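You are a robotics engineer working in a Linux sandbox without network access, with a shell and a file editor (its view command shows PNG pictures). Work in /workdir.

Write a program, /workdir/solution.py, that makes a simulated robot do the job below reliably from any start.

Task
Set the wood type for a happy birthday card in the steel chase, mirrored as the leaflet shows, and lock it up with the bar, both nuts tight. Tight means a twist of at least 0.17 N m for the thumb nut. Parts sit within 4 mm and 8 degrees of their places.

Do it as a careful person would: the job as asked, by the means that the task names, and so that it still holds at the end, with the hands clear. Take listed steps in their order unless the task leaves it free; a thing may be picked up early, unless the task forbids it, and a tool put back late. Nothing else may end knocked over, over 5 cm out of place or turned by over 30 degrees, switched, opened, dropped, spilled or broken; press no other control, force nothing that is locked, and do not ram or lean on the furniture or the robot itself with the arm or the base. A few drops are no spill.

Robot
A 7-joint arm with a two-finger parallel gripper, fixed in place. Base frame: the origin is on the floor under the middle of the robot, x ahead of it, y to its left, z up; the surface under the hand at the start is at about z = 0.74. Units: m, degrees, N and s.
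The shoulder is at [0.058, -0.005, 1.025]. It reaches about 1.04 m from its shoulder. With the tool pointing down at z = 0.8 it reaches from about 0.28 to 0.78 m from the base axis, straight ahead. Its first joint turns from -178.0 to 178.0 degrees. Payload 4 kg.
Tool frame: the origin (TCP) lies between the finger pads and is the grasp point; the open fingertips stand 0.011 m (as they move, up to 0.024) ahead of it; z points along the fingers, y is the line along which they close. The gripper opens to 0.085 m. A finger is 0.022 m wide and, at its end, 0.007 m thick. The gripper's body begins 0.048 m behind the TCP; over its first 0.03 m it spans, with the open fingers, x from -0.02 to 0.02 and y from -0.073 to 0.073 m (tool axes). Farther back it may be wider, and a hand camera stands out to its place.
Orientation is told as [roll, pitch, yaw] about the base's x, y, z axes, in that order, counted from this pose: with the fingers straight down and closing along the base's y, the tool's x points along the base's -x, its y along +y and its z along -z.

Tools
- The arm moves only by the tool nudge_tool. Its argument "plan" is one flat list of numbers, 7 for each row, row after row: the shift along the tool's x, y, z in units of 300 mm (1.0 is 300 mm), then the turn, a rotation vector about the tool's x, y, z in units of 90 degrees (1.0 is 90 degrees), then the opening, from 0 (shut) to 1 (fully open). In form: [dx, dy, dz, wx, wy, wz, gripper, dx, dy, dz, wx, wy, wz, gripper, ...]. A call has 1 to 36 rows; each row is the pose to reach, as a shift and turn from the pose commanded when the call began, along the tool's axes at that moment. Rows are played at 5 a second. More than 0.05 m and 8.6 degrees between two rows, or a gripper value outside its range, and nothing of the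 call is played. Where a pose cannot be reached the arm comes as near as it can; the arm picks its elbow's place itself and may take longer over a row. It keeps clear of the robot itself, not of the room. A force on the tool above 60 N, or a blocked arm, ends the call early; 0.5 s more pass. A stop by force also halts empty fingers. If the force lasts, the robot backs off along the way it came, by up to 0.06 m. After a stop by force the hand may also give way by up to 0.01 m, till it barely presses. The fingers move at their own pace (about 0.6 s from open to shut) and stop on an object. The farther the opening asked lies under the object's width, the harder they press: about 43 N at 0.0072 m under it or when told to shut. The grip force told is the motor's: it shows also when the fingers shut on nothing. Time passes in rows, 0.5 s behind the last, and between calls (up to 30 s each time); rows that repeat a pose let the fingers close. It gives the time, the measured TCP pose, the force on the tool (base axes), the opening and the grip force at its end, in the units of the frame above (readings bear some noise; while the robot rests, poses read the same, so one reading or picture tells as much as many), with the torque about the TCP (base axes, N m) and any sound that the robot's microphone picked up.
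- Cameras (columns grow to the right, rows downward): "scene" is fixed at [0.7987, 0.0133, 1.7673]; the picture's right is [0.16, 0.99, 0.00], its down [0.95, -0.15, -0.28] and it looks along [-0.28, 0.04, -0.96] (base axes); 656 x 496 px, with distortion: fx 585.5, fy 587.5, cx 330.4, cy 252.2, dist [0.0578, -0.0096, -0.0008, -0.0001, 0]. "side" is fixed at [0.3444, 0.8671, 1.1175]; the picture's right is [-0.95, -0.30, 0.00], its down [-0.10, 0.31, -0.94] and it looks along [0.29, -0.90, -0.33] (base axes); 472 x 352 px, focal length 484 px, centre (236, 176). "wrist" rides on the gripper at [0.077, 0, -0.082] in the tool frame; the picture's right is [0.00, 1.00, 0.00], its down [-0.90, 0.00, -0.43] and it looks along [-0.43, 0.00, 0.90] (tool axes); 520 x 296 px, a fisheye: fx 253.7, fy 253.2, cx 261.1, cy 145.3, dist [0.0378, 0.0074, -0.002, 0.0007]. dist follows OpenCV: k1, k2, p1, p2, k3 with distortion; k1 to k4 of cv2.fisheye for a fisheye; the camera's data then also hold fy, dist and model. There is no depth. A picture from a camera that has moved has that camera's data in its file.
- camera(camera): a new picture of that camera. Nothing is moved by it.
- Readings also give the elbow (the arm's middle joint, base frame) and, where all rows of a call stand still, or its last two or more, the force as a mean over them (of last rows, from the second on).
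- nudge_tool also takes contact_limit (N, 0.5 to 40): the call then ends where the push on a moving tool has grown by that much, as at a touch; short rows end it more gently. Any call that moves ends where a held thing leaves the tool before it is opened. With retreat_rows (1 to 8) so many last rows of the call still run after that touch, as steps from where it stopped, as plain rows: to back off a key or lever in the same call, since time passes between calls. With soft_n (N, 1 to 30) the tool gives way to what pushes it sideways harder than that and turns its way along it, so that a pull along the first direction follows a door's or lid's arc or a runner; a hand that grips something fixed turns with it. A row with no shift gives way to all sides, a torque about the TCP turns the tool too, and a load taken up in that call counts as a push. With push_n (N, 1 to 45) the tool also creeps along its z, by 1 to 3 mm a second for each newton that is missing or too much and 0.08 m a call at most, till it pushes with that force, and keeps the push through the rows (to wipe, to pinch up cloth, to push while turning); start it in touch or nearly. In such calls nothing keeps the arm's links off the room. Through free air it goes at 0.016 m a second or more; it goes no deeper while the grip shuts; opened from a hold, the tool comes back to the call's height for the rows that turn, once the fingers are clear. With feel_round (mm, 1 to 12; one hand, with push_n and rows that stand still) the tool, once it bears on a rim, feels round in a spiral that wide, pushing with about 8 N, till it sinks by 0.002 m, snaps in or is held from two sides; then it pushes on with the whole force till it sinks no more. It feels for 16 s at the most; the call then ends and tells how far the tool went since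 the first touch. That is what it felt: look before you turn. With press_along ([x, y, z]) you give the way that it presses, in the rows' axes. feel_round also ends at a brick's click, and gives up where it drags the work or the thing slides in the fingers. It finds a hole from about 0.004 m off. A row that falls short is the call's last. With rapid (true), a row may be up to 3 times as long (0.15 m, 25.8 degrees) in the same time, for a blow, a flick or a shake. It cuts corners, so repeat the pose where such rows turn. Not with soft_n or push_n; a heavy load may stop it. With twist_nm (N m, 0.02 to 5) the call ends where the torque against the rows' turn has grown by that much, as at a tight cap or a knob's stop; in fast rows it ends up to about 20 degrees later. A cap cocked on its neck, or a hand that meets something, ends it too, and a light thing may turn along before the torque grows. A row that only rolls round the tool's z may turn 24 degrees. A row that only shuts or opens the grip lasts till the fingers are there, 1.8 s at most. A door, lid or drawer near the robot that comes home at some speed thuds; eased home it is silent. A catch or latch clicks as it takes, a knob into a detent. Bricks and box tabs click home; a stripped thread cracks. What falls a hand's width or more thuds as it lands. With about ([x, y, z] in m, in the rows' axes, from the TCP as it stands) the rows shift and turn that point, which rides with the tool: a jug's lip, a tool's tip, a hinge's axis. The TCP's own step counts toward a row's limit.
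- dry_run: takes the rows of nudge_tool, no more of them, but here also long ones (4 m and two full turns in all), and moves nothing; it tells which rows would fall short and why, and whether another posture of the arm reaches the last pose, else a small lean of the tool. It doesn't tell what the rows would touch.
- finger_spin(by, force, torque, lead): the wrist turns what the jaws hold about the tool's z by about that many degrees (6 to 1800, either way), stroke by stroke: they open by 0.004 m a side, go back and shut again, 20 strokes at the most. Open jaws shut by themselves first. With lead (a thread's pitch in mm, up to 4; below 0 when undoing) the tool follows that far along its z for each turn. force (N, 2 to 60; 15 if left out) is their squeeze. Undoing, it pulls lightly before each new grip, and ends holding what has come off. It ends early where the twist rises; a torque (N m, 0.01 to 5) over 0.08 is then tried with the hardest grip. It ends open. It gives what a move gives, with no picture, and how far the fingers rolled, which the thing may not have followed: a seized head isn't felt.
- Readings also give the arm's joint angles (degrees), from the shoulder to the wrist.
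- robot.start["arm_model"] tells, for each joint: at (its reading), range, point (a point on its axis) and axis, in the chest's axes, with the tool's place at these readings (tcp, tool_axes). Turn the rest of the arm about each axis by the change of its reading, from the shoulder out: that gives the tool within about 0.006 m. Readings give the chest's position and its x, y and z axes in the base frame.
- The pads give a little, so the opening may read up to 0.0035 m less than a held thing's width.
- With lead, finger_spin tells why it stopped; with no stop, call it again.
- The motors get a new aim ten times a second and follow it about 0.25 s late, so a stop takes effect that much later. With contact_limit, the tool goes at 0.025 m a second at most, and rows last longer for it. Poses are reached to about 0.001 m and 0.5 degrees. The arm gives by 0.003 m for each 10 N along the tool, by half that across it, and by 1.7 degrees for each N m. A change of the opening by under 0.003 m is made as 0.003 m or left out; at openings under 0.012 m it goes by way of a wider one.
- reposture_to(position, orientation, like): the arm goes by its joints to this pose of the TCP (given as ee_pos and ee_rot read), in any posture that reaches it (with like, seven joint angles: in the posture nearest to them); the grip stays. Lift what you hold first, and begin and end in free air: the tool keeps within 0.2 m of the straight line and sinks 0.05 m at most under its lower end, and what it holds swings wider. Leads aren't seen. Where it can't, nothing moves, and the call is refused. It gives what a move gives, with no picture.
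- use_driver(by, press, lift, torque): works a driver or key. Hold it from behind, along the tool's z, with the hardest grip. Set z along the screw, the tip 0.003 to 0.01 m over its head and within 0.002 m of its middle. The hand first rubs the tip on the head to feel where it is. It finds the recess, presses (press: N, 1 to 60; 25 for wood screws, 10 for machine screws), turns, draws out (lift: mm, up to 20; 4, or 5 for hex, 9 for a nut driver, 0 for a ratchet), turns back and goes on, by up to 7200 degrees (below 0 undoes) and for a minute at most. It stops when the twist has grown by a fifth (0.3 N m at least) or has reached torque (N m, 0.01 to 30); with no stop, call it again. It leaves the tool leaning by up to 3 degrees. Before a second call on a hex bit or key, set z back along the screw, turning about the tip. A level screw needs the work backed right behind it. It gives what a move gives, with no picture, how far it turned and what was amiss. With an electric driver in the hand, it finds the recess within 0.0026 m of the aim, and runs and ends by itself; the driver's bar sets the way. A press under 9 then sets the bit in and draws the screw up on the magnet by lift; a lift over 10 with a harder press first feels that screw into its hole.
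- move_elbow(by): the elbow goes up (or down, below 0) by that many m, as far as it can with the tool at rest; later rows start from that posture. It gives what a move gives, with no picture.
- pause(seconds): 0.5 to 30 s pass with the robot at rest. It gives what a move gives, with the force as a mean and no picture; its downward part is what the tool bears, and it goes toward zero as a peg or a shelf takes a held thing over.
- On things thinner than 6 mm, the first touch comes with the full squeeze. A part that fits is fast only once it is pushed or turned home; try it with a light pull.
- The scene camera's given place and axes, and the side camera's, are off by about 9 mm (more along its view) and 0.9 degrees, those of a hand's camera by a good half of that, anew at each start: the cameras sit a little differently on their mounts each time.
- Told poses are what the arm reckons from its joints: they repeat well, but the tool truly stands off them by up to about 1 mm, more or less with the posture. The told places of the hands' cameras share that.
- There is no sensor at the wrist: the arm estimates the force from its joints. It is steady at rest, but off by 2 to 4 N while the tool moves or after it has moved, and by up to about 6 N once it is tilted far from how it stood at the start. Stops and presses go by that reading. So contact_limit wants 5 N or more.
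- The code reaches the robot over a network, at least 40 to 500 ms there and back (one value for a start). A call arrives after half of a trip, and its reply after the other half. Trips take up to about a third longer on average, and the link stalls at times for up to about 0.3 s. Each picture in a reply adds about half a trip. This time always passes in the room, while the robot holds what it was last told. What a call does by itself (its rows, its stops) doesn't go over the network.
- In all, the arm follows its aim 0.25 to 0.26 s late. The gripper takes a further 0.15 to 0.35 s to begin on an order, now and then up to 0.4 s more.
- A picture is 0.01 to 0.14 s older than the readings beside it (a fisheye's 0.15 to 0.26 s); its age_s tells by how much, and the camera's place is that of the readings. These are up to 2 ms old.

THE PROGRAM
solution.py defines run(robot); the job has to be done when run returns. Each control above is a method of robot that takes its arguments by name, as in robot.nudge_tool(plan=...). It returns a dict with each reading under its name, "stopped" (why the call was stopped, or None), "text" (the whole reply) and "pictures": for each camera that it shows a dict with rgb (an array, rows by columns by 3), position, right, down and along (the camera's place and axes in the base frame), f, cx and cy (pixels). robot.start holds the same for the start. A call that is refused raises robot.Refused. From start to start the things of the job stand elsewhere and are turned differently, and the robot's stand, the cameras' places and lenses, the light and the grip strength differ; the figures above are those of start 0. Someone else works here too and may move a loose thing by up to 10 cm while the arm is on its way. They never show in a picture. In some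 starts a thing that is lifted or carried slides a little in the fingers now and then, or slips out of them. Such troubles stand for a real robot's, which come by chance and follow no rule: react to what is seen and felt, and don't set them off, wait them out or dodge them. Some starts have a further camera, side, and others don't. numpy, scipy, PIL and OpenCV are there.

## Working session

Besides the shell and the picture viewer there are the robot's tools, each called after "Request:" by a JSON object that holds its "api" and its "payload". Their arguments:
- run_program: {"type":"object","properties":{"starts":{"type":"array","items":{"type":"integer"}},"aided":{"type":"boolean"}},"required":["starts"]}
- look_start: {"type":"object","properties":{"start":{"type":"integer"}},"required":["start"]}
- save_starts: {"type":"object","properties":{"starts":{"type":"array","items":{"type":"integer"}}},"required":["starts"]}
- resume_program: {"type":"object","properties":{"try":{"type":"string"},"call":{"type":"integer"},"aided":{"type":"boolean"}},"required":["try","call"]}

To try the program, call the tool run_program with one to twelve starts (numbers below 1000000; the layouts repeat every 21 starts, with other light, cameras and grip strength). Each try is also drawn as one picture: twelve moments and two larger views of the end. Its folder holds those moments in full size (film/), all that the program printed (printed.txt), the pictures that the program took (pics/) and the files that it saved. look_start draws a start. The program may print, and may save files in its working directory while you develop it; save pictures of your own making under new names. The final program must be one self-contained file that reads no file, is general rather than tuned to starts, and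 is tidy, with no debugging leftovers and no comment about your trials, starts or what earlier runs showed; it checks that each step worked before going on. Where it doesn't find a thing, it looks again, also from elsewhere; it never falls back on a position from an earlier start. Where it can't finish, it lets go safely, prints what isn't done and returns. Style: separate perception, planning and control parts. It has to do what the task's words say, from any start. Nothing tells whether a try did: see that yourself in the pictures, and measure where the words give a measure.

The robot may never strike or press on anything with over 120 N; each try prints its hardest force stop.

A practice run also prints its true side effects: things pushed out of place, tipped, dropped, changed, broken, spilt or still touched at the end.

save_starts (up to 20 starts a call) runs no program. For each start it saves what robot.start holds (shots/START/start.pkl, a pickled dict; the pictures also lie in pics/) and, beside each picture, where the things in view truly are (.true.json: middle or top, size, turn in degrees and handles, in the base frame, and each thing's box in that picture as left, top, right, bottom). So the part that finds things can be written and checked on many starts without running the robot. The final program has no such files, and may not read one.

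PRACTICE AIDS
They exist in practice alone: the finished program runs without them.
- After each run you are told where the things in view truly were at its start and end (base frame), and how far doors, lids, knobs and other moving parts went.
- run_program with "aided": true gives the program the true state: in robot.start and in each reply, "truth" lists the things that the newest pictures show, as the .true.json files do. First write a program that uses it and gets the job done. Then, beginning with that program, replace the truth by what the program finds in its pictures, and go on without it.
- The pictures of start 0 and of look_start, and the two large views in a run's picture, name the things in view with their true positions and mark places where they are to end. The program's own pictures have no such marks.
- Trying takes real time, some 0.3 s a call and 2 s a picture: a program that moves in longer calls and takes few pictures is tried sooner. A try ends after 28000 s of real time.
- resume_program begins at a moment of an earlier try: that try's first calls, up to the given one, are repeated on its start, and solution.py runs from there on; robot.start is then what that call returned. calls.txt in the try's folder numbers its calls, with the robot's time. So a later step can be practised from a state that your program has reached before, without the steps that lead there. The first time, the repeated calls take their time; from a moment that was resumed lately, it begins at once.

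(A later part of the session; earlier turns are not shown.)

View /workdir/tmp/a.png

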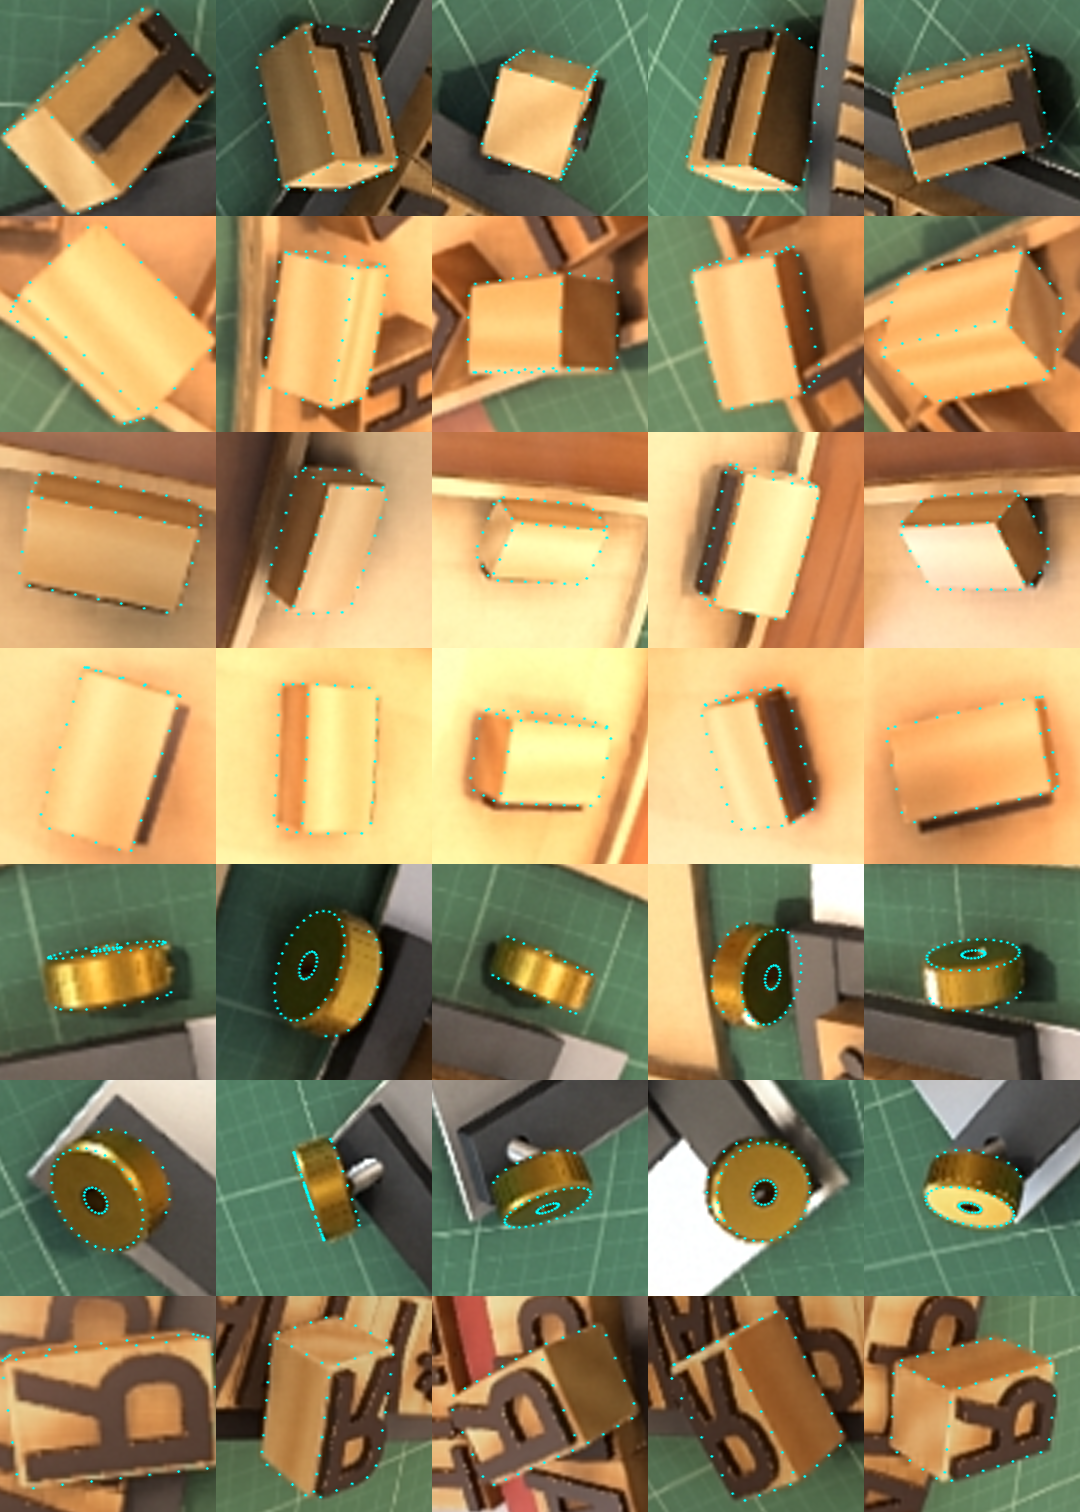

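```bash
cd /workdir; wc -l src/*.py; cat src/00_head.py src/10_shapes.py
```

```text
    90 src/00_head.py
   227 src/10_shapes.py
    27 src/15_hand.py
   133 src/20_view.py
   254 src/30_find.py
   305 src/35_bench.py
   189 src/40_plan.py
   252 src/45_grasp.py
   103 src/50_arm.py
   539 src/60_job.py
  2119 total
"""Sets a HAPPY BIRTHDAY forme in the steel chase and locks it up."""
import contextlib
import functools
import itertools
from collections import Counter
from dataclasses import dataclass

import cv2
import numpy as np
from numpy.lib.stride_tricks import sliding_window_view
from scipy import ndimage
from scipy.optimize import linprog
from scipy.spatial import ConvexHull
from scipy.spatial.transform import Rotation

MM = 1e-3
DEG = np.pi / 180
UP = np.array([0.0, 0.0, 1.0])
TABLE = 0.740


# =============================================================================
# Geometry
# =============================================================================

def wrap(angle):
    return (angle + np.pi) % (2 * np.pi) - np.pi


def turn(rotvec):
    return cv2.Rodrigues(np.asarray(rotvec, float))[0]


def unit(v):
    return v / (np.linalg.norm(v, axis=-1, keepdims=True) + 1e-12)


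class Pose:
    """A rigid placement: axes R (as columns) and origin p."""

    def __init__(self, p=(0, 0, 0), R=np.eye(3)):
        self.p, self.R = np.array(p, float), np.array(R, float)

    @staticmethod
    def flat(p, yaw=0.0):
        return Pose(p, turn(yaw * UP))

    def __matmul__(self, other):
        return Pose(self.apply(other.p), self.R @ other.R)

    def inv(self):
        return Pose(-self.R.T @ self.p, self.R.T)

    def apply(self, points):
        return np.asarray(points, float) @ self.R.T + self.p

    def local(self, points):
        return (np.asarray(points, float) - self.p) @ self.R

    def shifted(self, by):
        return Pose(self.p + by, self.R)

    def moved(self, step):
        """Shifted by step[:3] and turned about its own origin by step[3:], in the outer axes."""
        return Pose(self.p + step[:3], turn(step[3:]) @ self.R)

    def step_to(self, other):
        return np.r_[other.p - self.p, Rotation.from_matrix(other.R @ self.R.T).as_rotvec()]

    @property
    def yaw(self):
        return np.arctan2(self.R[1, 0], self.R[0, 0])

    @property
    def tilt(self):
        return np.arccos(np.clip(abs(self.R[2, 2]), 0, 1))


FINGERS_DOWN = np.diag([-1.0, 1.0, -1.0])


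def hand_pose(p, yaw, lean=(0, 0, 0)):
    """Fingers down, turned by yaw and then leaned by a level rotation vector."""
    return Pose(p, turn(lean) @ turn(yaw * UP) @ FINGERS_DOWN)


def yaw_and_lean(hand):
    axis = np.cross(UP, -hand.R[:, 2])
    lean = unit(axis) * np.arctan2(np.linalg.norm(axis), -hand.R[2, 2])
    return Pose(R=turn(-lean) @ hand.R @ FINGERS_DOWN).yaw, lean


# =============================================================================
# The things of the job (sizes in mm, origin in the middle of the foot)
# =============================================================================

def box(x, y, z):
    """Lower and upper corner from three ranges; a single number is a range about zero."""
    return np.array([(-r, r) if np.isscalar(r) else r for r in (x, y, z)], float).T


def oval(a, b, x=0.0, y=0.0, corners=20):
    t = np.arange(corners) * 2 * np.pi / corners
    return np.c_[x + a * np.cos(t), y + b * np.sin(t)]


def box_distance(points, boxes):
    """Signed distance of each point from the nearest box."""
    out = np.maximum(boxes[:, 0] - points[:, None], points[:, None] - boxes[:, 1])
    return (np.linalg.norm(np.maximum(out, 0), axis=2) + np.minimum(out.max(2), 0)).min(1)


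def drawn(outline, height, side=0, face=1):
    """Edges round an outline at that height, which show from above, or with face -1 from below.
    With side +1 or -1 they show only from without or within."""
    corners = np.c_[outline, np.full(len(outline), height)]
    following = np.roll(corners, -1, 0)
    sense = side * np.sign(np.cross(corners, following)[:, 2].sum())
    return [(a, b, sense * np.cross(unit(b - a), UP), face * UP) for a, b in zip(corners, following)]


class Shape:
    """A rigid body: its solid boxes, and points along the edges that show in a picture.

    `boxes` are solid and show their edges, `fill` is only solid, and `lines` only show.
    `symmetry` counts the turns about z that leave its outline alike. It is sought by its outline at `level`,
    or else at its top. It rests upright (side 0) or turned by one of `tips`, rotation vectors in degrees;
    from some of these sides the hand can only stand it up `by_way_of` another.
    """

    def __init__(self, name, boxes=(), fill=(), lines=(), spacing=4.0, tint=None, symmetry=2, level=None,
                 tips=(), by_way_of=()):
        self.name, self.tint, self.symmetry, self.by_way_of = name, tint, symmetry, dict(by_way_of)
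        self.boxes = np.array([*boxes, *fill]) * MM
        self.broad = self.boxes[:len(boxes)]
        self.low, self.high = self.boxes[:, 0].min(0), self.boxes[:, 1].max(0)
        self.corners = np.array([corner for low, high in self.boxes for corner in itertools.product(*zip(low, high))])
        self.middle = (self.low + self.high) / 2
        self.radius = np.linalg.norm(self.high - self.middle)
        edges = [edge for corners in boxes for edge in self._box_edges(corners, np.array(boxes), spacing)]
        self.box_edge_count = len(edges)
        edges += [(point, unit(b - a), *normals) for a, b, *normals in lines for point in self._along(a, b, spacing)]
        points, self.tangents, self.sides, self.faces = np.reshape(edges, (-1, 4, 3)).transpose(1, 0, 2)
        self.points = points * MM
        self.rests, self.levels = [], []
        for R in [turn(np.multiply(tip, DEG)) for tip in [(0, 0, 0), *tips]]:
            turned = self.corners @ R.T
            self.rests.append(Pose(-np.r_[(R @ self.middle)[:2], turned[:, 2].min()], R))
            self.levels.append(np.ptp(turned[:, 2]))
        if level:
            self.levels[0] = level * MM

    @staticmethod
    def _along(a, b, spacing):
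        count = max(1, round(np.linalg.norm(b - a) / spacing))
        return a + (b - a) * ((np.arange(count) + 0.5) / count)[:, None]

    def _box_edges(self, corners, boxes, spacing):
        """The edges of one box, without those that lie flush in a face of the whole body."""
        for axis in range(3):
            tangent, u, v = np.roll(np.eye(3), -axis, 0)
            for a, b in itertools.product(corners, corners):
                start = a * u + b * v
                points = self._along(start + corners[0] * tangent, start + corners[1] * tangent, spacing)
                solid = sum(box_distance(points + 0.2 * (i * u + j * v), boxes) < 0 for i in (-1, 1) for j in (-1, 1))
                yield from ((point, tangent, 0 * UP, 0 * UP) for point in points[solid % 2 == 1])


@dataclass(eq=False)
class Thing:
    shape: Shape
    pose: Pose

    @property
    def middle(self):
        return self.pose.apply(self.shape.middle)

    @property
    def foot(self):
        """The height of its lowest corner."""
        return self.pose.apply(self.shape.corners)[:, 2].min()

    @property
    def side(self):
        """Which of its shape's rests it is nearest to."""
        return int(np.argmax([rest.R[2] @ self.pose.R[2] for rest in self.shape.rests]))

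    @property
    def slant(self):
        """How far it leans from that rest."""
        return np.arccos(np.clip(self.shape.rests[self.side].R[2] @ self.pose.R[2], -1, 1))

    @property
    def heading(self):
        """How far it is turned about the upright from that rest."""
        return (self.pose @ self.shape.rests[self.side].inv()).yaw

    def relaid(self, shape, rest, turned=0.0):
        """Another thing, or the same one on another side, that lies level in its place."""
        return Thing(shape, Pose.flat([*self.middle[:2], self.foot], self.heading + turned) @ rest)

    def distance(self, points):
        return box_distance(self.pose.local(points), self.shape.boxes)

    def hides(self, points, eye):
        """Which of the points it hides from the eye."""
        start = self.pose.local(points)[:, None]
        way = self.pose.local(eye) - start + 1e-9
        a = (self.shape.boxes[:, 0] + 0.1 * MM - start) / way
        b = (self.shape.boxes[:, 1] - 0.1 * MM - start) / way
        enter, leave = np.minimum(a, b).max(2), np.maximum(a, b).min(2)
        return np.any((leave > np.maximum(enter, 0)) & (enter < 1), 1)

    def edges_toward(self, eye):
        """Its edge points and their directions, as far as it does not hide them itself."""
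        shape, count = self.shape, self.shape.box_edge_count
        points, sight = self.pose.apply(shape.points), self.pose.local(eye) - shape.points
        seen = ((sight * shape.sides).sum(1) >= 0) & ((sight * shape.faces).sum(1) > 0)
        seen[:count] = ~self.hides(points[:count], eye)
        return points[seen], shape.tangents[seen] @ self.pose.R.T


def rounded(*corners):
    """An outline from corners (x, y), or (x, y, radius) where they are round."""
    points = []
    for i, (x, y, *radius) in enumerate(corners):
        corner = np.array([x, y], float)
        if radius:
            a, b = (unit(corners[k % len(corners)][:2] - corner) * radius[0] for k in (i - 1, i + 1))
            points += [corner + a * (1 - np.sin(t)) + b * (1 - np.cos(t)) for t in np.linspace(0, np.pi / 2, 5)]
        else:
            points.append(corner)
    return np.array(points)


def mirrored(*half):
    return rounded(*half, *[(-x, y) for x, y in half[::-1] if x])


def glyph_outlines(w=9.3, h=15.5, s=4.8):
    """The raised faces as seen from above, so in mirror writing: half width, half height, stroke."""
    return {
        "H": [mirrored((w - s, s / 2), (w - s, h), (w, h), (w, -h), (w - s, -h), (w - s, -s / 2))],
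        "A": [mirrored((3.5, h), (w, -h), (4.4, -h), (3.3, -9.5)), mirrored((0, 7.3), (2.4, -5.3))],
        "Y": [mirrored((0, 4.5), (4.5, h), (w, h), (s / 2, -1.7), (s / 2, -h))],
        "T": [mirrored((w, h), (w, h - s), (s / 2, h - s), (s / 2, -h))],
        "I": [mirrored((2.8, h), (2.8, -h))],
        "L": [rounded((w, h), (w, -h), (-w, -h), (-w, s - h), (w - s, s - h), (w - s, h))],
        "E": [rounded((w, h), (w, -h), (-w, -h), (-w, s - h), (w - s, s - h), (w - s, -s / 2), (-6.4, -s / 2),
                      (-6.4, s / 2), (w - s, s / 2), (w - s, h - s), (-w, h - s), (-w, h))],
        "D": [rounded((w, h), (w, -h), (-w, -h, 8), (-w, h, 8)),
              rounded((w - s, h - s), (w - s, s - h), (s - w, s - h, 3.2), (s - w, h - s, 3.2))],
        "P": [rounded((w, h), (w, -h), (w - s, -h), (w - s, -4), (-w, -4, 8), (-w, h, 8)),
              rounded((w - s, h - s), (w - s, 0.8), (s - w, 0.8, 3.2), (s - w, h - s, 3.2))],
        "R": [rounded((w, h), (w, -h), (w - s, -h), (w - s, -2.7), (0, -2.7), (-4.3, -h), (-w, -h), (-4.7, -1.9),
                      (-8, 0.6), (-w, 5), (-w, h, 8)),
              rounded((w - s, h - s), (w - s, 2.1), (s - w, 2.1, 3.2), (s - w, h - s, 3.2))],
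        "B": [rounded((w, h), (w, -h), (-w, -h, 7), (-w, -3.5), (-8.4, -0.5), (-6.3, 1.6), (-7.8, 3.8), (-8.2, 6),
                      (-8.2, h, 7)),
              rounded((w - s, h - s), (w - s, 3.4), (-3.4, 3.4, 2.5), (-3.4, h - s, 2.5)),
              rounded((w - s, -1.4), (w - s, s - h), (s - w, s - h, 2.5), (s - w, -1.4, 2.5))],
        "*": [oval(3, 3, corners=8)]
             + [oval(4.1, 2.4, 8, corners=10) @ turn(k * 45 * DEG * UP)[:2, :2] for k in range(8)],
    }


class Block(Shape):
    """A piece of wood type."""

    LENGTH, BODY, RELIEF, HEIGHT = 34.0, 20.3, 22.0, 23.3

    def __init__(self, name, outlines):
        self.width = {"I": 13.0, "*": 28.0}.get(name, 21.5)
        self.outlines, self.reversible = outlines, name in "HI*"
        relief = box(*np.vstack(outlines).max(0), (self.BODY, self.HEIGHT))
        silhouette = []
        for i, outline in enumerate(outlines):
            inked = -1 if i and name != "*" else 1
            silhouette += drawn(outline, self.BODY, inked) + drawn(outline, self.HEIGHT, -inked)
        super().__init__(name, [box(self.width / 2, self.LENGTH / 2, (0, self.BODY))], [relief], silhouette,
                         spacing=2.5, tint="wood", by_way_of={5: 1},
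                         tips=[(0, 90, 0), (0, -90, 0), (90, 0, 0), (-90, 0, 0), (0, 180, 0)])
        self.body = Shape("body", self.broad / MM, spacing=5)


def holes(x, radius, height):
    return drawn(oval(radius, radius, x, corners=12), height) + drawn(oval(radius, radius, -x, corners=12), height)


def nut_lines(height, face):
    """What shows of a nut from one face: its rim, its hole, and the near half of the other face's rim."""
    return (drawn(oval(11.8, 11.8, corners=32), height, 0, face) + drawn(oval(3, 3), height, 0, face)
            + drawn(oval(11.9, 11.9), 10 - height, 1, face))


BLOCKS = {name: Block(name, outlines) for name, outlines in glyph_outlines().items()}
PLATE_TOP, WALL_X, PIN_X, PIN_Y, STUD_X, STUD_Y = 6.0, 83.0, 55.0, 7.0, 119.0, -48.0
CHASE = Shape("chase", [box(134.5, 64.5, (0, 6)), box(96.7, (51.2, 64.5), (6, 15.5)),
                        box((83.1, 96.7), (-35.6, 51.2), (6, 15.5)), box((-96.7, -83.1), (-35.6, 51.2), (6, 15.5))],
              fill=[box(3, 3, (6, top)) + [side * x, y, 0] for side in (1, -1)
                    for x, y, top in [(PIN_X, PIN_Y, 16), (STUD_X, STUD_Y, 22)]],
              spacing=5, tint="grey", symmetry=1, level=10)
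SPACER = Shape("spacer", [box(82, 9, (0, 15))], lines=holes(PIN_X, 3.4, 15), tint="red",
               tips=[(90, 0, 0), (0, 90, 0)], by_way_of={1: 2})
BAR = Shape("bar", [box(132, 10.9, (0, 6.8)), box(19.4, 4.8, (6.8, 20.5))], lines=holes(STUD_X, 3.45, 6.8),
            tint="grey", level=7, tips=[(90, 0, 0), (-90, 0, 0), (114, 0, 0), (-114, 0, 0)], by_way_of={3: 1, 4: 2})
BARRED_CHASE = Shape("chase with bar", [*CHASE.broad / MM, *(BAR.broad / MM + [0, STUD_Y, PLATE_TOP])], spacing=5)
NUT_WIDTH = 0.024
NUT = Shape("nut", fill=[box(10.8, 4.5, (0, 10)), box(8.2, 8.2, (0, 10)), box(4.5, 10.8, (0, 10))],
            lines=nut_lines(10, 1) + nut_lines(0, -1), tint="brass", symmetry=32, tips=[(90, 0, 0)])
TRAY = Shape("tray", [box(92.4, 99.8, (0, 5)), box(92.4, (95.2, 99.8), (5, 11)), box(92.4, (-99.8, -95.2), (5, 11)),
                      box((87.8, 92.4), 95.2, (5, 11)), box((-92.4, -87.8), 95.2, (5, 11))], spacing=10, tint="wood")
BOARD = Shape("board", [box(135, 47.3, (0, 6)), box((30, 40), 47.3, (6, 14)), box((-40, -30), 47.3, (6, 14))],
              spacing=8, tint="wood", level=8)
LEAFLET = Shape("leaflet", fill=[box(215, (0, 310), (-60, 0))], lines=drawn(mirrored((215, 0), (215, 310)), 0),
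                spacing=12)
LEAFLET.rests = [Pose([0, 0, 8 * MM], turn([60 * DEG, 0, 0]))]
```

```bash
cd /workdir; cat src/15_hand.py src/20_view.py
```

```text
# =============================================================================
# The hand and the arm
# =============================================================================

MAX_OPENING = 0.085
CAMERA_IN_HAND = Pose([0.077, 0, -0.08165], turn([0, -25.48 * DEG, 0]) @ turn(90 * DEG * UP))


def fingertip(opening):
    """How far the fingertips stand ahead of the TCP."""
    return np.sqrt(0.0567 ** 2 - (opening / 2 - 0.0055) ** 2) - 0.032


def finger_boxes(opening):
    """Pads, their backing and the links of both fingers, in mm."""
    gap, tip = opening / 2 / MM, fingertip(opening) / MM
    one = [box(11, (gap, gap + 7), (tip - 38, tip)),
           box(11, (gap + 7, gap + 13), (tip - 38, tip - 8)),
           box(14, (gap + 2, gap + 22), (tip - 50, tip - 28)),
           box(20, (max(gap - 14, 0), gap + 31), (-60, tip - 44))]
    return one + [np.sort(corners * [1, -1, 1], 0) for corners in one]


PALM_BOXES = [box(20, 73, (-78, -48)), box(38, 64, (-145, -78))]
WRIST_BOXES = [box((38, 100), 22, (-125, -70)), box(55, 55, (-350, -145))]


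# =============================================================================
# Perception: the hand's camera
# =============================================================================

class Camera:
    """What all pictures share: how the camera truly sits on its mount, and its colour balance."""

    def __init__(self):
        self.mount = Pose()
        self.gain = np.ones(3, np.float32)


class View:
    """One picture of the hand's fisheye camera, with the things that ride on the hand."""

    def __init__(self, picture, hand, camera, riders=()):
        self.camera, self.riders, self.hand = camera, list(riders), hand
        self.rgb = picture["rgb"].astype(np.float32)
        self.focal = np.array([picture["f"], picture["fy"]])
        self.centre = np.array([picture["cx"], picture["cy"]])
        self.bend = np.r_[picture["dist"][::-1], 1]
        u, _, vt = np.linalg.svd(np.stack([picture[axis] for axis in ("right", "down", "along")], 1))
        self.told = Pose(hand.p + u @ vt @ CAMERA_IN_HAND.R.T @ CAMERA_IN_HAND.p, u @ vt)

    @property
    def eye(self):
        return self.told @ self.camera.mount

    def project(self, points):
        q = self.eye.local(points)
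        off_axis = np.hypot(q[..., 0], q[..., 1]) + 1e-12
        angle = np.minimum(np.arctan2(off_axis, q[..., 2]), 1.6)
        return q[..., :2] * (angle * np.polyval(self.bend, angle ** 2) / off_axis)[..., None] * self.focal + self.centre

    def sample(self, pixels):
        """Balanced colours at an array of pixel places."""
        grid = pixels.reshape(len(pixels), -1, 2).astype(np.float32)
        colours = cv2.remap(self.rgb, grid, None, cv2.INTER_CUBIC, borderMode=cv2.BORDER_REPLICATE)
        return colours.reshape(*pixels.shape[:-1], 3) * self.camera.gain

    def shows(self, points, things=()):
        """Which points are in the picture, and hidden neither by the hand nor by the things."""
        pixels = self.project(points)
        seen = np.all((pixels > 4) & (pixels < np.array(self.rgb.shape[1::-1]) - 5), 1)
        for thing in [*self.riders, *things]:
            seen[seen] = ~thing.hides(points[seen], self.eye.p)
        return seen

    def find_edges(self, points, tangents, span):
        """The strongest edge within `span` pixels across each edge point: normal, offset, contrast."""
        pixels = self.project(points)
        along = unit(self.project(points + 0.1 * MM * tangents) - pixels)
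        across = along[:, ::-1] * [-1, 1]
        steps = np.arange(-span - 1, span + 1.01, 0.5)
        strips = self.sample(pixels[:, None, None] + np.array([-1, 0, 1])[:, None, None] * along[:, None, None]
                             + steps[:, None] * across[:, None, None])
        slope = np.linalg.norm((strips[:, :, 2:] - strips[:, :, :-2]).mean(1), axis=2)
        skew = np.linalg.norm(strips[:, 2, 2:-2] - strips[:, 0, 2:-2], axis=2) / 2
        before, here, after, steps = slope[:, :-2], slope[:, 1:-1], slope[:, 2:], steps[2:-2]
        contrast = np.where((here >= before) & (here >= after), np.maximum(here - skew, 0), 0)
        best = np.arange(len(points)), np.argmax(np.sqrt(contrast) * (1 - 0.5 * (steps / span) ** 2), 1)
        curve = np.minimum(before[best] - 2 * here[best] + after[best], -1e-6)
        return across, steps[best[1]] + np.clip((before[best] - after[best]) / (4 * curve), -0.5, 0.5), contrast[best]


# =============================================================================
# Perception: fitting a shape's edges to pictures
# =============================================================================

def near(thing, things, margin=0.03):
    return [other for other in things if other is not thing
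            and np.linalg.norm(other.middle - thing.middle) < other.shape.radius + thing.shape.radius + margin]


def match_edges(thing, view, scene, span):
    """For the thing's visible edge points: where they are, the offset of the picture's edge in pixels,
    how that offset changes as the point moves, and how clear the edge is (0 to 1)."""
    points, tangents = thing.edges_toward(view.eye.p)
    seen = view.shows(points, scene)
    points, tangents = points[seen], tangents[seen]
    if not len(points):
        return points, np.zeros(0), points, np.zeros(0)
    across, offset, contrast = view.find_edges(points, tangents, span)
    pixels = view.project(points + np.r_[np.zeros((1, 3)), 0.1 * MM * np.eye(3)][:, None])
    gradient = ((pixels[1:] - pixels[0]) * across).sum(2).T / (0.1 * MM)
    return points, offset, gradient, contrast ** 2 / (contrast ** 2 + 10 ** 2)


def robust_solve(J, offset, weight, stiffness, drift, scale):
    """The step that best explains the offsets, outliers aside, against a spring back along `drift`."""
    step = np.zeros(J.shape[1])
    for width in scale * np.array([4, 3, 2, 1.5, 1, 1, 1]):
        w = weight / (1 + ((offset - J @ step) / width) ** 2) / 0.7 ** 2
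        step = np.linalg.solve((J.T * w) @ J + stiffness, (J.T * w) @ offset - stiffness @ drift)
    return step


def fit(thing, views, scene, spread, spans=(5, 3, 2, 1.5), axes=np.eye(3), camera=None):
    """The thing moved so that its edges lie on those in the pictures.

    `spread` tells how far it may be from where it is given: shifts (mm) and turns (degrees) along `axes`.
    Each picture may be off by a little. With `camera`, its seat on the mount is fitted too.
    """
    scene, start = near(thing, scene), thing.pose
    frame, units = np.kron(np.eye(2), axes), np.repeat([MM, DEG], 3)
    stiffness = np.eye(12 + 3 * len(views)) / (0.15 * MM) ** 2
    stiffness[:6, :6] = frame @ np.diag((units * spread) ** -2) @ frame.T
    stiffness[6:12, 6:12] = np.diag((units * np.repeat([5, 1], 3)) ** -2)
    for span in spans:
        rows = []
        for i, view in enumerate(views):
            points, offset, gradient, clarity = match_edges(thing, view, scene, span)
            J = np.zeros((len(points), len(stiffness)))
            J[:, :6] = np.c_[gradient, np.cross(points - thing.pose.p, gradient)]
            J[:, 12 + 3 * i:15 + 3 * i] = gradient
            if camera:
                J[:, 6:12] = -np.c_[gradient @ view.told.R, np.cross(points - view.eye.p, gradient) @ view.told.R]
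            rows.append((J, offset, clarity))
        drift = np.r_[start.step_to(thing.pose), np.zeros(len(stiffness) - 6)]
        step = robust_solve(*map(np.concatenate, zip(*rows)), stiffness, drift, max(0.35, span / 5))
        thing = Thing(thing.shape, thing.pose.moved(step[:6]))
        if camera:
            camera.mount = camera.mount.moved(step[6:12])
    return thing


def support(thing, views, scene):
    """The share of the thing's visible edges that the pictures bear out; low if little of it is in sight."""
    matches = [match_edges(thing, view, near(thing, scene), 2) for view in views]
    hits = np.concatenate([clarity * np.exp(-(offset / 1.2) ** 4) for _, offset, _, clarity in matches])
    return hits.sum() / max(len(hits), 0.1 * len(thing.shape.points))
```

```bash
cd /workdir; cat src/30_find.py
```

```text
# =============================================================================
# Perception: searching pictures for things
# =============================================================================

TABLE_COLOUR = np.array([180, 110, 62], np.float32)


def balance(views):
    """The colour gains that give the table top its usual colour."""
    colours = np.vstack([view.rgb[:170:3, ::3].reshape(-1, 3) for view in views]).astype(np.float32)
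    brown = (colours[:, 0] > 1.25 * colours[:, 1]) & (colours[:, 0] > 40)
    return TABLE_COLOUR / np.median(colours[brown], 0)


def ramp(x, zero, one):
    return np.clip((x - zero) / (one - zero), 0, 1)


def warmth(colours):
    return (colours[..., 0] - colours[..., 2]) / (colours[..., 0] + 20)


def tint_of(colours, name):
    """How much each colour is that of a material, 0 to 1."""
    r, g, b = np.moveaxis(colours, -1, 0)
    warm, yellow = warmth(colours), (2 * g - r - b) / (r + g + 20)
    if name == "grey":
        return ramp(warm, 0.36, 0.24) * ramp(abs(yellow - 0.02), 0.14, 0.08)
    if name == "paper":
        return tint_of(colours, "grey") * ramp(g, 100, 140)
    if name == "wood":
        return ramp(warm, 0.1, 0.25) * ramp(yellow, -0.05, -0.01)
    if name == "brass":
        return np.maximum(ramp(warm, 0.5, 0.62) * ramp(yellow, -0.03, 0.02), ramp(g, 190, 230))
    if name == "red":
        return ramp(yellow, -0.13, -0.2)
    return ramp(warm, 0.3, 0.15) * ramp(yellow, 0.12, 0.2)


def edge_directions(colours):
    """For each pixel a complex number: its angle is twice that of the edge's normal, its size 0 to 1."""
    dy, dx = np.gradient(colours, axis=(0, 1))
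    edges = ((dx + 1j * dy) ** 2).sum(2)
    return edges / (abs(edges) + 12 ** 2)


class Patch:
    """A grid over a part of the table; its columns run along x, its rows along y."""

    def __init__(self, centre, half, cell):
        counts = np.ceil(np.broadcast_to(half, 2) / cell)
        self.cell = cell
        self.places = np.stack(np.meshgrid(*(c + cell * np.arange(-n, n + 1) for c, n in zip(centre, counts))), -1)

    def at(self, level):
        return np.dstack([self.places, np.full(self.places.shape[:2], level)])

    def rectify(self, view, level, scene):
        """The picture laid on this level, and a weight: 0 out of sight, most where seen from straight above."""
        points = self.at(level)
        coarse = points[::3, ::3]
        seen = view.shows(coarse.reshape(-1, 3), scene).reshape(coarse.shape[:2])
        seen = ndimage.minimum_filter(seen, 3).repeat(3, 0).repeat(3, 1)[:points.shape[0], :points.shape[1]]
        return view.sample(view.project(points)), seen * unit(view.eye.p - points)[..., 2] ** 8

    def merge(self, views, level, scene, features):
        """The weighted mean, over all views, of maps made from their colours."""
        total, weights = 0, 1e-3
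        for view in views:
            colours, weight = self.rectify(view, level, scene)
            total, weights = total + features(colours) * weight[..., None], weights + weight
        return (total / weights[..., None]).astype(np.float32)

    def outlines(self, views, level, tint, scene):
        """Maps of the edges' directions (cosine and sine of twice their angle) and of a tint."""
        def features(colours):
            edges = edge_directions(colours)
            return np.dstack([edges.real, edges.imag, tint_of(colours, tint)])

        return cv2.GaussianBlur(self.merge(views, level, scene, features), None, 0.7)

    def peaks(self, score, count, apart):
        """Indices of the highest cells that lie that far apart."""
        tops = np.argwhere(score >= ndimage.maximum_filter(score, int(2 * apart / self.cell) | 1))
        return [tuple(top) for top in tops[np.argsort(-score[tuple(tops.T)])[:count]]]


def correlate(image, kernel):
    half = len(kernel) // 2
    return cv2.matchTemplate(cv2.copyMakeBorder(image, *[half] * 4, cv2.BORDER_CONSTANT), kernel, cv2.TM_CCORR)


@functools.lru_cache(2000)
def stencil(shape, side, yaw, cell):
    """What a shape that rests on that side looks like on the maps of Patch.outlines."""
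    thing = Thing(shape, Pose.flat((0, 0, 0), yaw) @ shape.rests[side])
    points, tangents = thing.pose.apply(shape.points), shape.tangents @ thing.pose.R.T
    level = (abs(points[:, 2] - shape.levels[side]) < 9 * MM) & (abs(tangents[:, 2]) < 0.5)
    points, tangents = points[level], tangents[level]
    grid = Patch((0, 0), np.linalg.norm(points[:, :2], axis=1).max() + 6 * cell, cell).at(4 * MM)
    kernel = np.zeros(grid.shape, np.float32)
    columns, rows = np.round(points[:, :2] / cell).astype(int).T + len(kernel) // 2
    direction = -(tangents[:, 0] + 1j * tangents[:, 1]) ** 2
    np.add.at(kernel, (rows, columns), np.c_[direction.real, direction.imag, 0 * rows] / len(points))
    inside = (thing.distance(grid.reshape(-1, 3)) < 0).reshape(grid.shape[:2])
    around = ndimage.binary_dilation(inside, iterations=5) & ~ndimage.binary_dilation(inside)
    kernel[..., 2] = 0.5 * (inside / inside.sum() - around / around.sum())
    return kernel


def scan_outline(shape, side, floor, views, patch, scene, count):
    """Likely places, as (score, thing), of a shape that rests on that side and that floor."""
    maps = patch.outlines(views, floor + shape.levels[side], shape.tint, scene)
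    yaws = np.arange(0, 2 * np.pi / shape.symmetry, 2 * patch.cell / shape.radius)
    score, yaw = best_of((correlate(maps, stencil(shape, side, yaw, patch.cell)), yaw) for yaw in yaws)
    return [(score[top], Thing(shape, Pose.flat([*patch.places[top], floor], yaw[top]) @ shape.rests[side]))
            for top in patch.peaks(score, count, shape.radius / 3)]


ATTITUDES = [turn([0, 0, yaw * DEG]) @ turn([0, pitch * DEG, 0]) @ turn([roll * DEG, 0, 0])
             for yaw in range(0, 360, 15) for pitch in range(0, 91, 15)
             for roll in np.linspace(-90, 90, 2 * round(6 * np.cos(pitch * DEG)) or 1, endpoint=False)]


def scan_attitudes(shape, places, views, count):
    """The likeliest poses of a small box or disc that has its middle at one of the places, turned any way."""
    centre, scores = places.mean(0), np.zeros((len(ATTITUDES), len(places)), np.float32)
    things = [Thing(shape, Pose(centre - R @ shape.middle, R)) for R in ATTITUDES]
    for view in views:
        sight = view.eye.p - centre
        across = unit(np.cross(view.eye.R[:, 1], sight))
        screen = Pose(centre, np.c_[across, np.cross(unit(sight), across), unit(sight)])
        edges = edge_directions(view.sample(view.project(screen.apply(Patch((0, 0), 0.0695, MM).at(0)))))
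        windows = sliding_window_view(ndimage.gaussian_filter(edges, 1.8)[::2, ::2], (41, 41))
        q = screen.local(places)
        shifts = np.clip(np.round(q[:, 1::-1] / (1 - q[:, 2:] / np.linalg.norm(sight)) / (2 * MM)) + 20, 0, 40)
        for score, thing in zip(scores, things):
            points, tangents = thing.edges_toward(view.eye.p)
            columns, rows = np.round(screen.local(points)[:, :2] / (2 * MM)).astype(int).T + 15
            directions = -(tangents @ screen.R[:, :2] @ [1, -1j]) ** 2
            match = np.tensordot(directions / abs(directions).sum(), windows[rows, columns], 1).real
            score += match[tuple(shifts.astype(int).T)]
    return [Thing(shape, things[i].pose.shifted(places[scores[i].argmax()] - centre))
            for i in np.argsort(-scores.max(1))[:count]]


def best_of(scored):
    """Cell by cell, the highest of several maps, and the label that came with it."""
    best, labels = -np.inf, 0
    for score, label in scored:
        best, labels = np.maximum(best, score), np.where(score > best, label, labels)
    return best, labels


def find_leaflet(views, table):
    """The leaflet, placed so that the pictures show most paper on its face and least just around it."""
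    scales, middle = np.array([0.5, 0.85, 0.97, 1.03, 1.15]), LEAFLET.points.mean(0)
    probes = middle + scales[:, None, None] * (LEAFLET.points[::6] - middle)
    papers = [cv2.blur(tint_of(view.rgb * view.camera.gain, "paper"), (5, 5)) - 0.4 for view in views]

    def pose_at(x, y, yaw):
        return Pose.flat((x, y, table), yaw) @ LEAFLET.rests[0]

    def best_near(starts, step, reach):
        offsets = np.array(list(itertools.product(range(-reach, reach + 1), repeat=3))) * [step, step, step * 8]
        places = (starts[:, None] + offsets).reshape(-1, 3)
        poses = [pose_at(*place) for place in places]
        points, scores = np.array([pose.apply(probes) for pose in poses]), 0
        for view, paper in zip(views, papers):
            grid = view.project(points).reshape(len(places), -1, 2).astype(np.float32)
            rings = cv2.remap(paper, grid, None, cv2.INTER_LINEAR).reshape(points.shape[:3]).sum(2)
            scores += (rings @ np.sign(1 - scales)) * [pose.local(view.eye.p)[2] > 0 for pose in poses]
        return places[np.argsort(-scores)[:12]]

    places = best_near(best_near(best_near(np.array([[0.65, 0, 0]]), 0.04, 10), 0.012, 2), 0.004, 2)
    leaflet = Thing(LEAFLET, pose_at(*places[0]))
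    return fit(leaflet, views_of(leaflet, views), [], (10, 10, 1, 0.5, 0.5, 3), (12, 8, 5, 3, 2))


def bareness(colours):
    """High on bare wood and on the mat, and low on the inked faces, also where they shine."""
    r, g, b = np.moveaxis(colours, -1, 0)
    return 1.3 * r - b + 2.5 * np.maximum(g - r, 0)


@functools.lru_cache(2000)
def glyph_pattern(block, yaw, cell):
    """The block's top as a window, and in it bare wood against ink, with mean 0 and length 1."""
    half, fine = int(0.024 / cell), 5
    size = (2 * half + 1) * fine

    def painted(outlines):
        corners = [(outline @ turn(-yaw * UP)[:2, :2] * MM / cell * fine + (size - 1) / 2) * 16 for outline in outlines]
        image = cv2.fillPoly(np.zeros((size, size), np.float32), [c.round().astype(np.int32) for c in corners], 1, shift=4)
        return cv2.resize(image, (2 * half + 1,) * 2, interpolation=cv2.INTER_AREA)

    x, y = block.width / 2 + 0.7, block.LENGTH / 2 + 0.7
    window = (painted([mirrored((x, y), (x, -y))]) > 0.5).astype(np.float32)
    ink = cv2.GaussianBlur(painted(block.outlines), None, 0.8 * MM / cell)
    pattern = window * (ink[window > 0].mean() - ink)
    return window, pattern / np.linalg.norm(pattern)


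def scan_glyphs(level, views, patch, scene):
    """For each place where an inked face may lie at that level, the likeliest few blocks."""
    maps = patch.merge(views, level, scene, lambda colours: bareness(colours)[..., None] - 150)[..., 0]

    @functools.lru_cache(40)
    def contrast(width, step):
        window, _ = glyph_pattern(next(b for b in BLOCKS.values() if b.width == width), step * 10 * DEG, patch.cell)
        variance = correlate(maps ** 2, window) - correlate(maps, window) ** 2 / window.sum()
        return np.sqrt(np.maximum(variance, 0) + 12 ** 2 * window.sum())

    found = [(block, *best_of((correlate(maps, glyph_pattern(block, step * 10 * DEG, patch.cell)[1])
                               / contrast(block.width, step % 18), step * 10 * DEG)
                              for step in range(18 if block.reversible else 36))) for block in BLOCKS.values()]
    score = np.max([scores for _, scores, _ in found], 0)
    places = []
    for row, column in patch.peaks(score, 60, 0.008):
        if score[row, column] < 0.42:
            break
        around = np.s_[max(row - 5, 0):row + 6, max(column - 5, 0):column + 6]
        guesses = []
        for block, scores, yaws in sorted(found, key=lambda entry: -entry[1][around].max())[:4]:
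            top = np.unravel_index(scores[around].argmax(), scores[around].shape)
            guesses.append(Thing(block, Pose.flat([*patch.places[around][top], level - Block.RELIEF * MM], yaws[around][top])))
        places.append(guesses + [Thing(daisy.shape, daisy.pose @ Pose.flat((0, 0, 0), petals * 45 * DEG))
                                 for daisy in guesses if daisy.shape.name == "*" for petals in (1, 2, 3)])
    return places


def face_points(block):
    window, _ = glyph_pattern(block.shape, 0.0, MM)
    return block.pose.apply(Patch((0, 0), (len(window) // 2 - 0.5) * MM, MM).at(Block.RELIEF * MM)[window > 0])


def likeness(thing, views, scene):
    """How well the pictures show the block's inked face where it should be; None if they do not see it."""
    window, pattern = glyph_pattern(thing.shape, 0.0, MM)
    face = face_points(thing)
    scores, weights = [], []
    for view in views:
        facing = unit(view.eye.p - thing.middle) @ thing.pose.R[:, 2]
        seen = view.shows(face, near(thing, scene))
        if facing > 0.3 and seen.mean() > 0.75:
            colours, expected = view.sample(view.project(face[seen])), pattern[window > 0][seen]
            expected = (expected - expected.mean()) / expected.std()
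            # Ink differs from wood in one way in plain light, in another in shadow, and in a third in glare.
            cues = bareness(colours) / 8, 25 * warmth(colours), np.minimum(colours @ [-1, 2, -1], 30) / 4
            scores.append(max(np.mean(expected * cue) / np.hypot(cue.std(), 1) for cue in cues))
            weights.append(cues[0].std() * (facing / np.linalg.norm(view.eye.p - thing.middle)) ** 3)
    return np.average(scores, weights=weights) if scores else None
```

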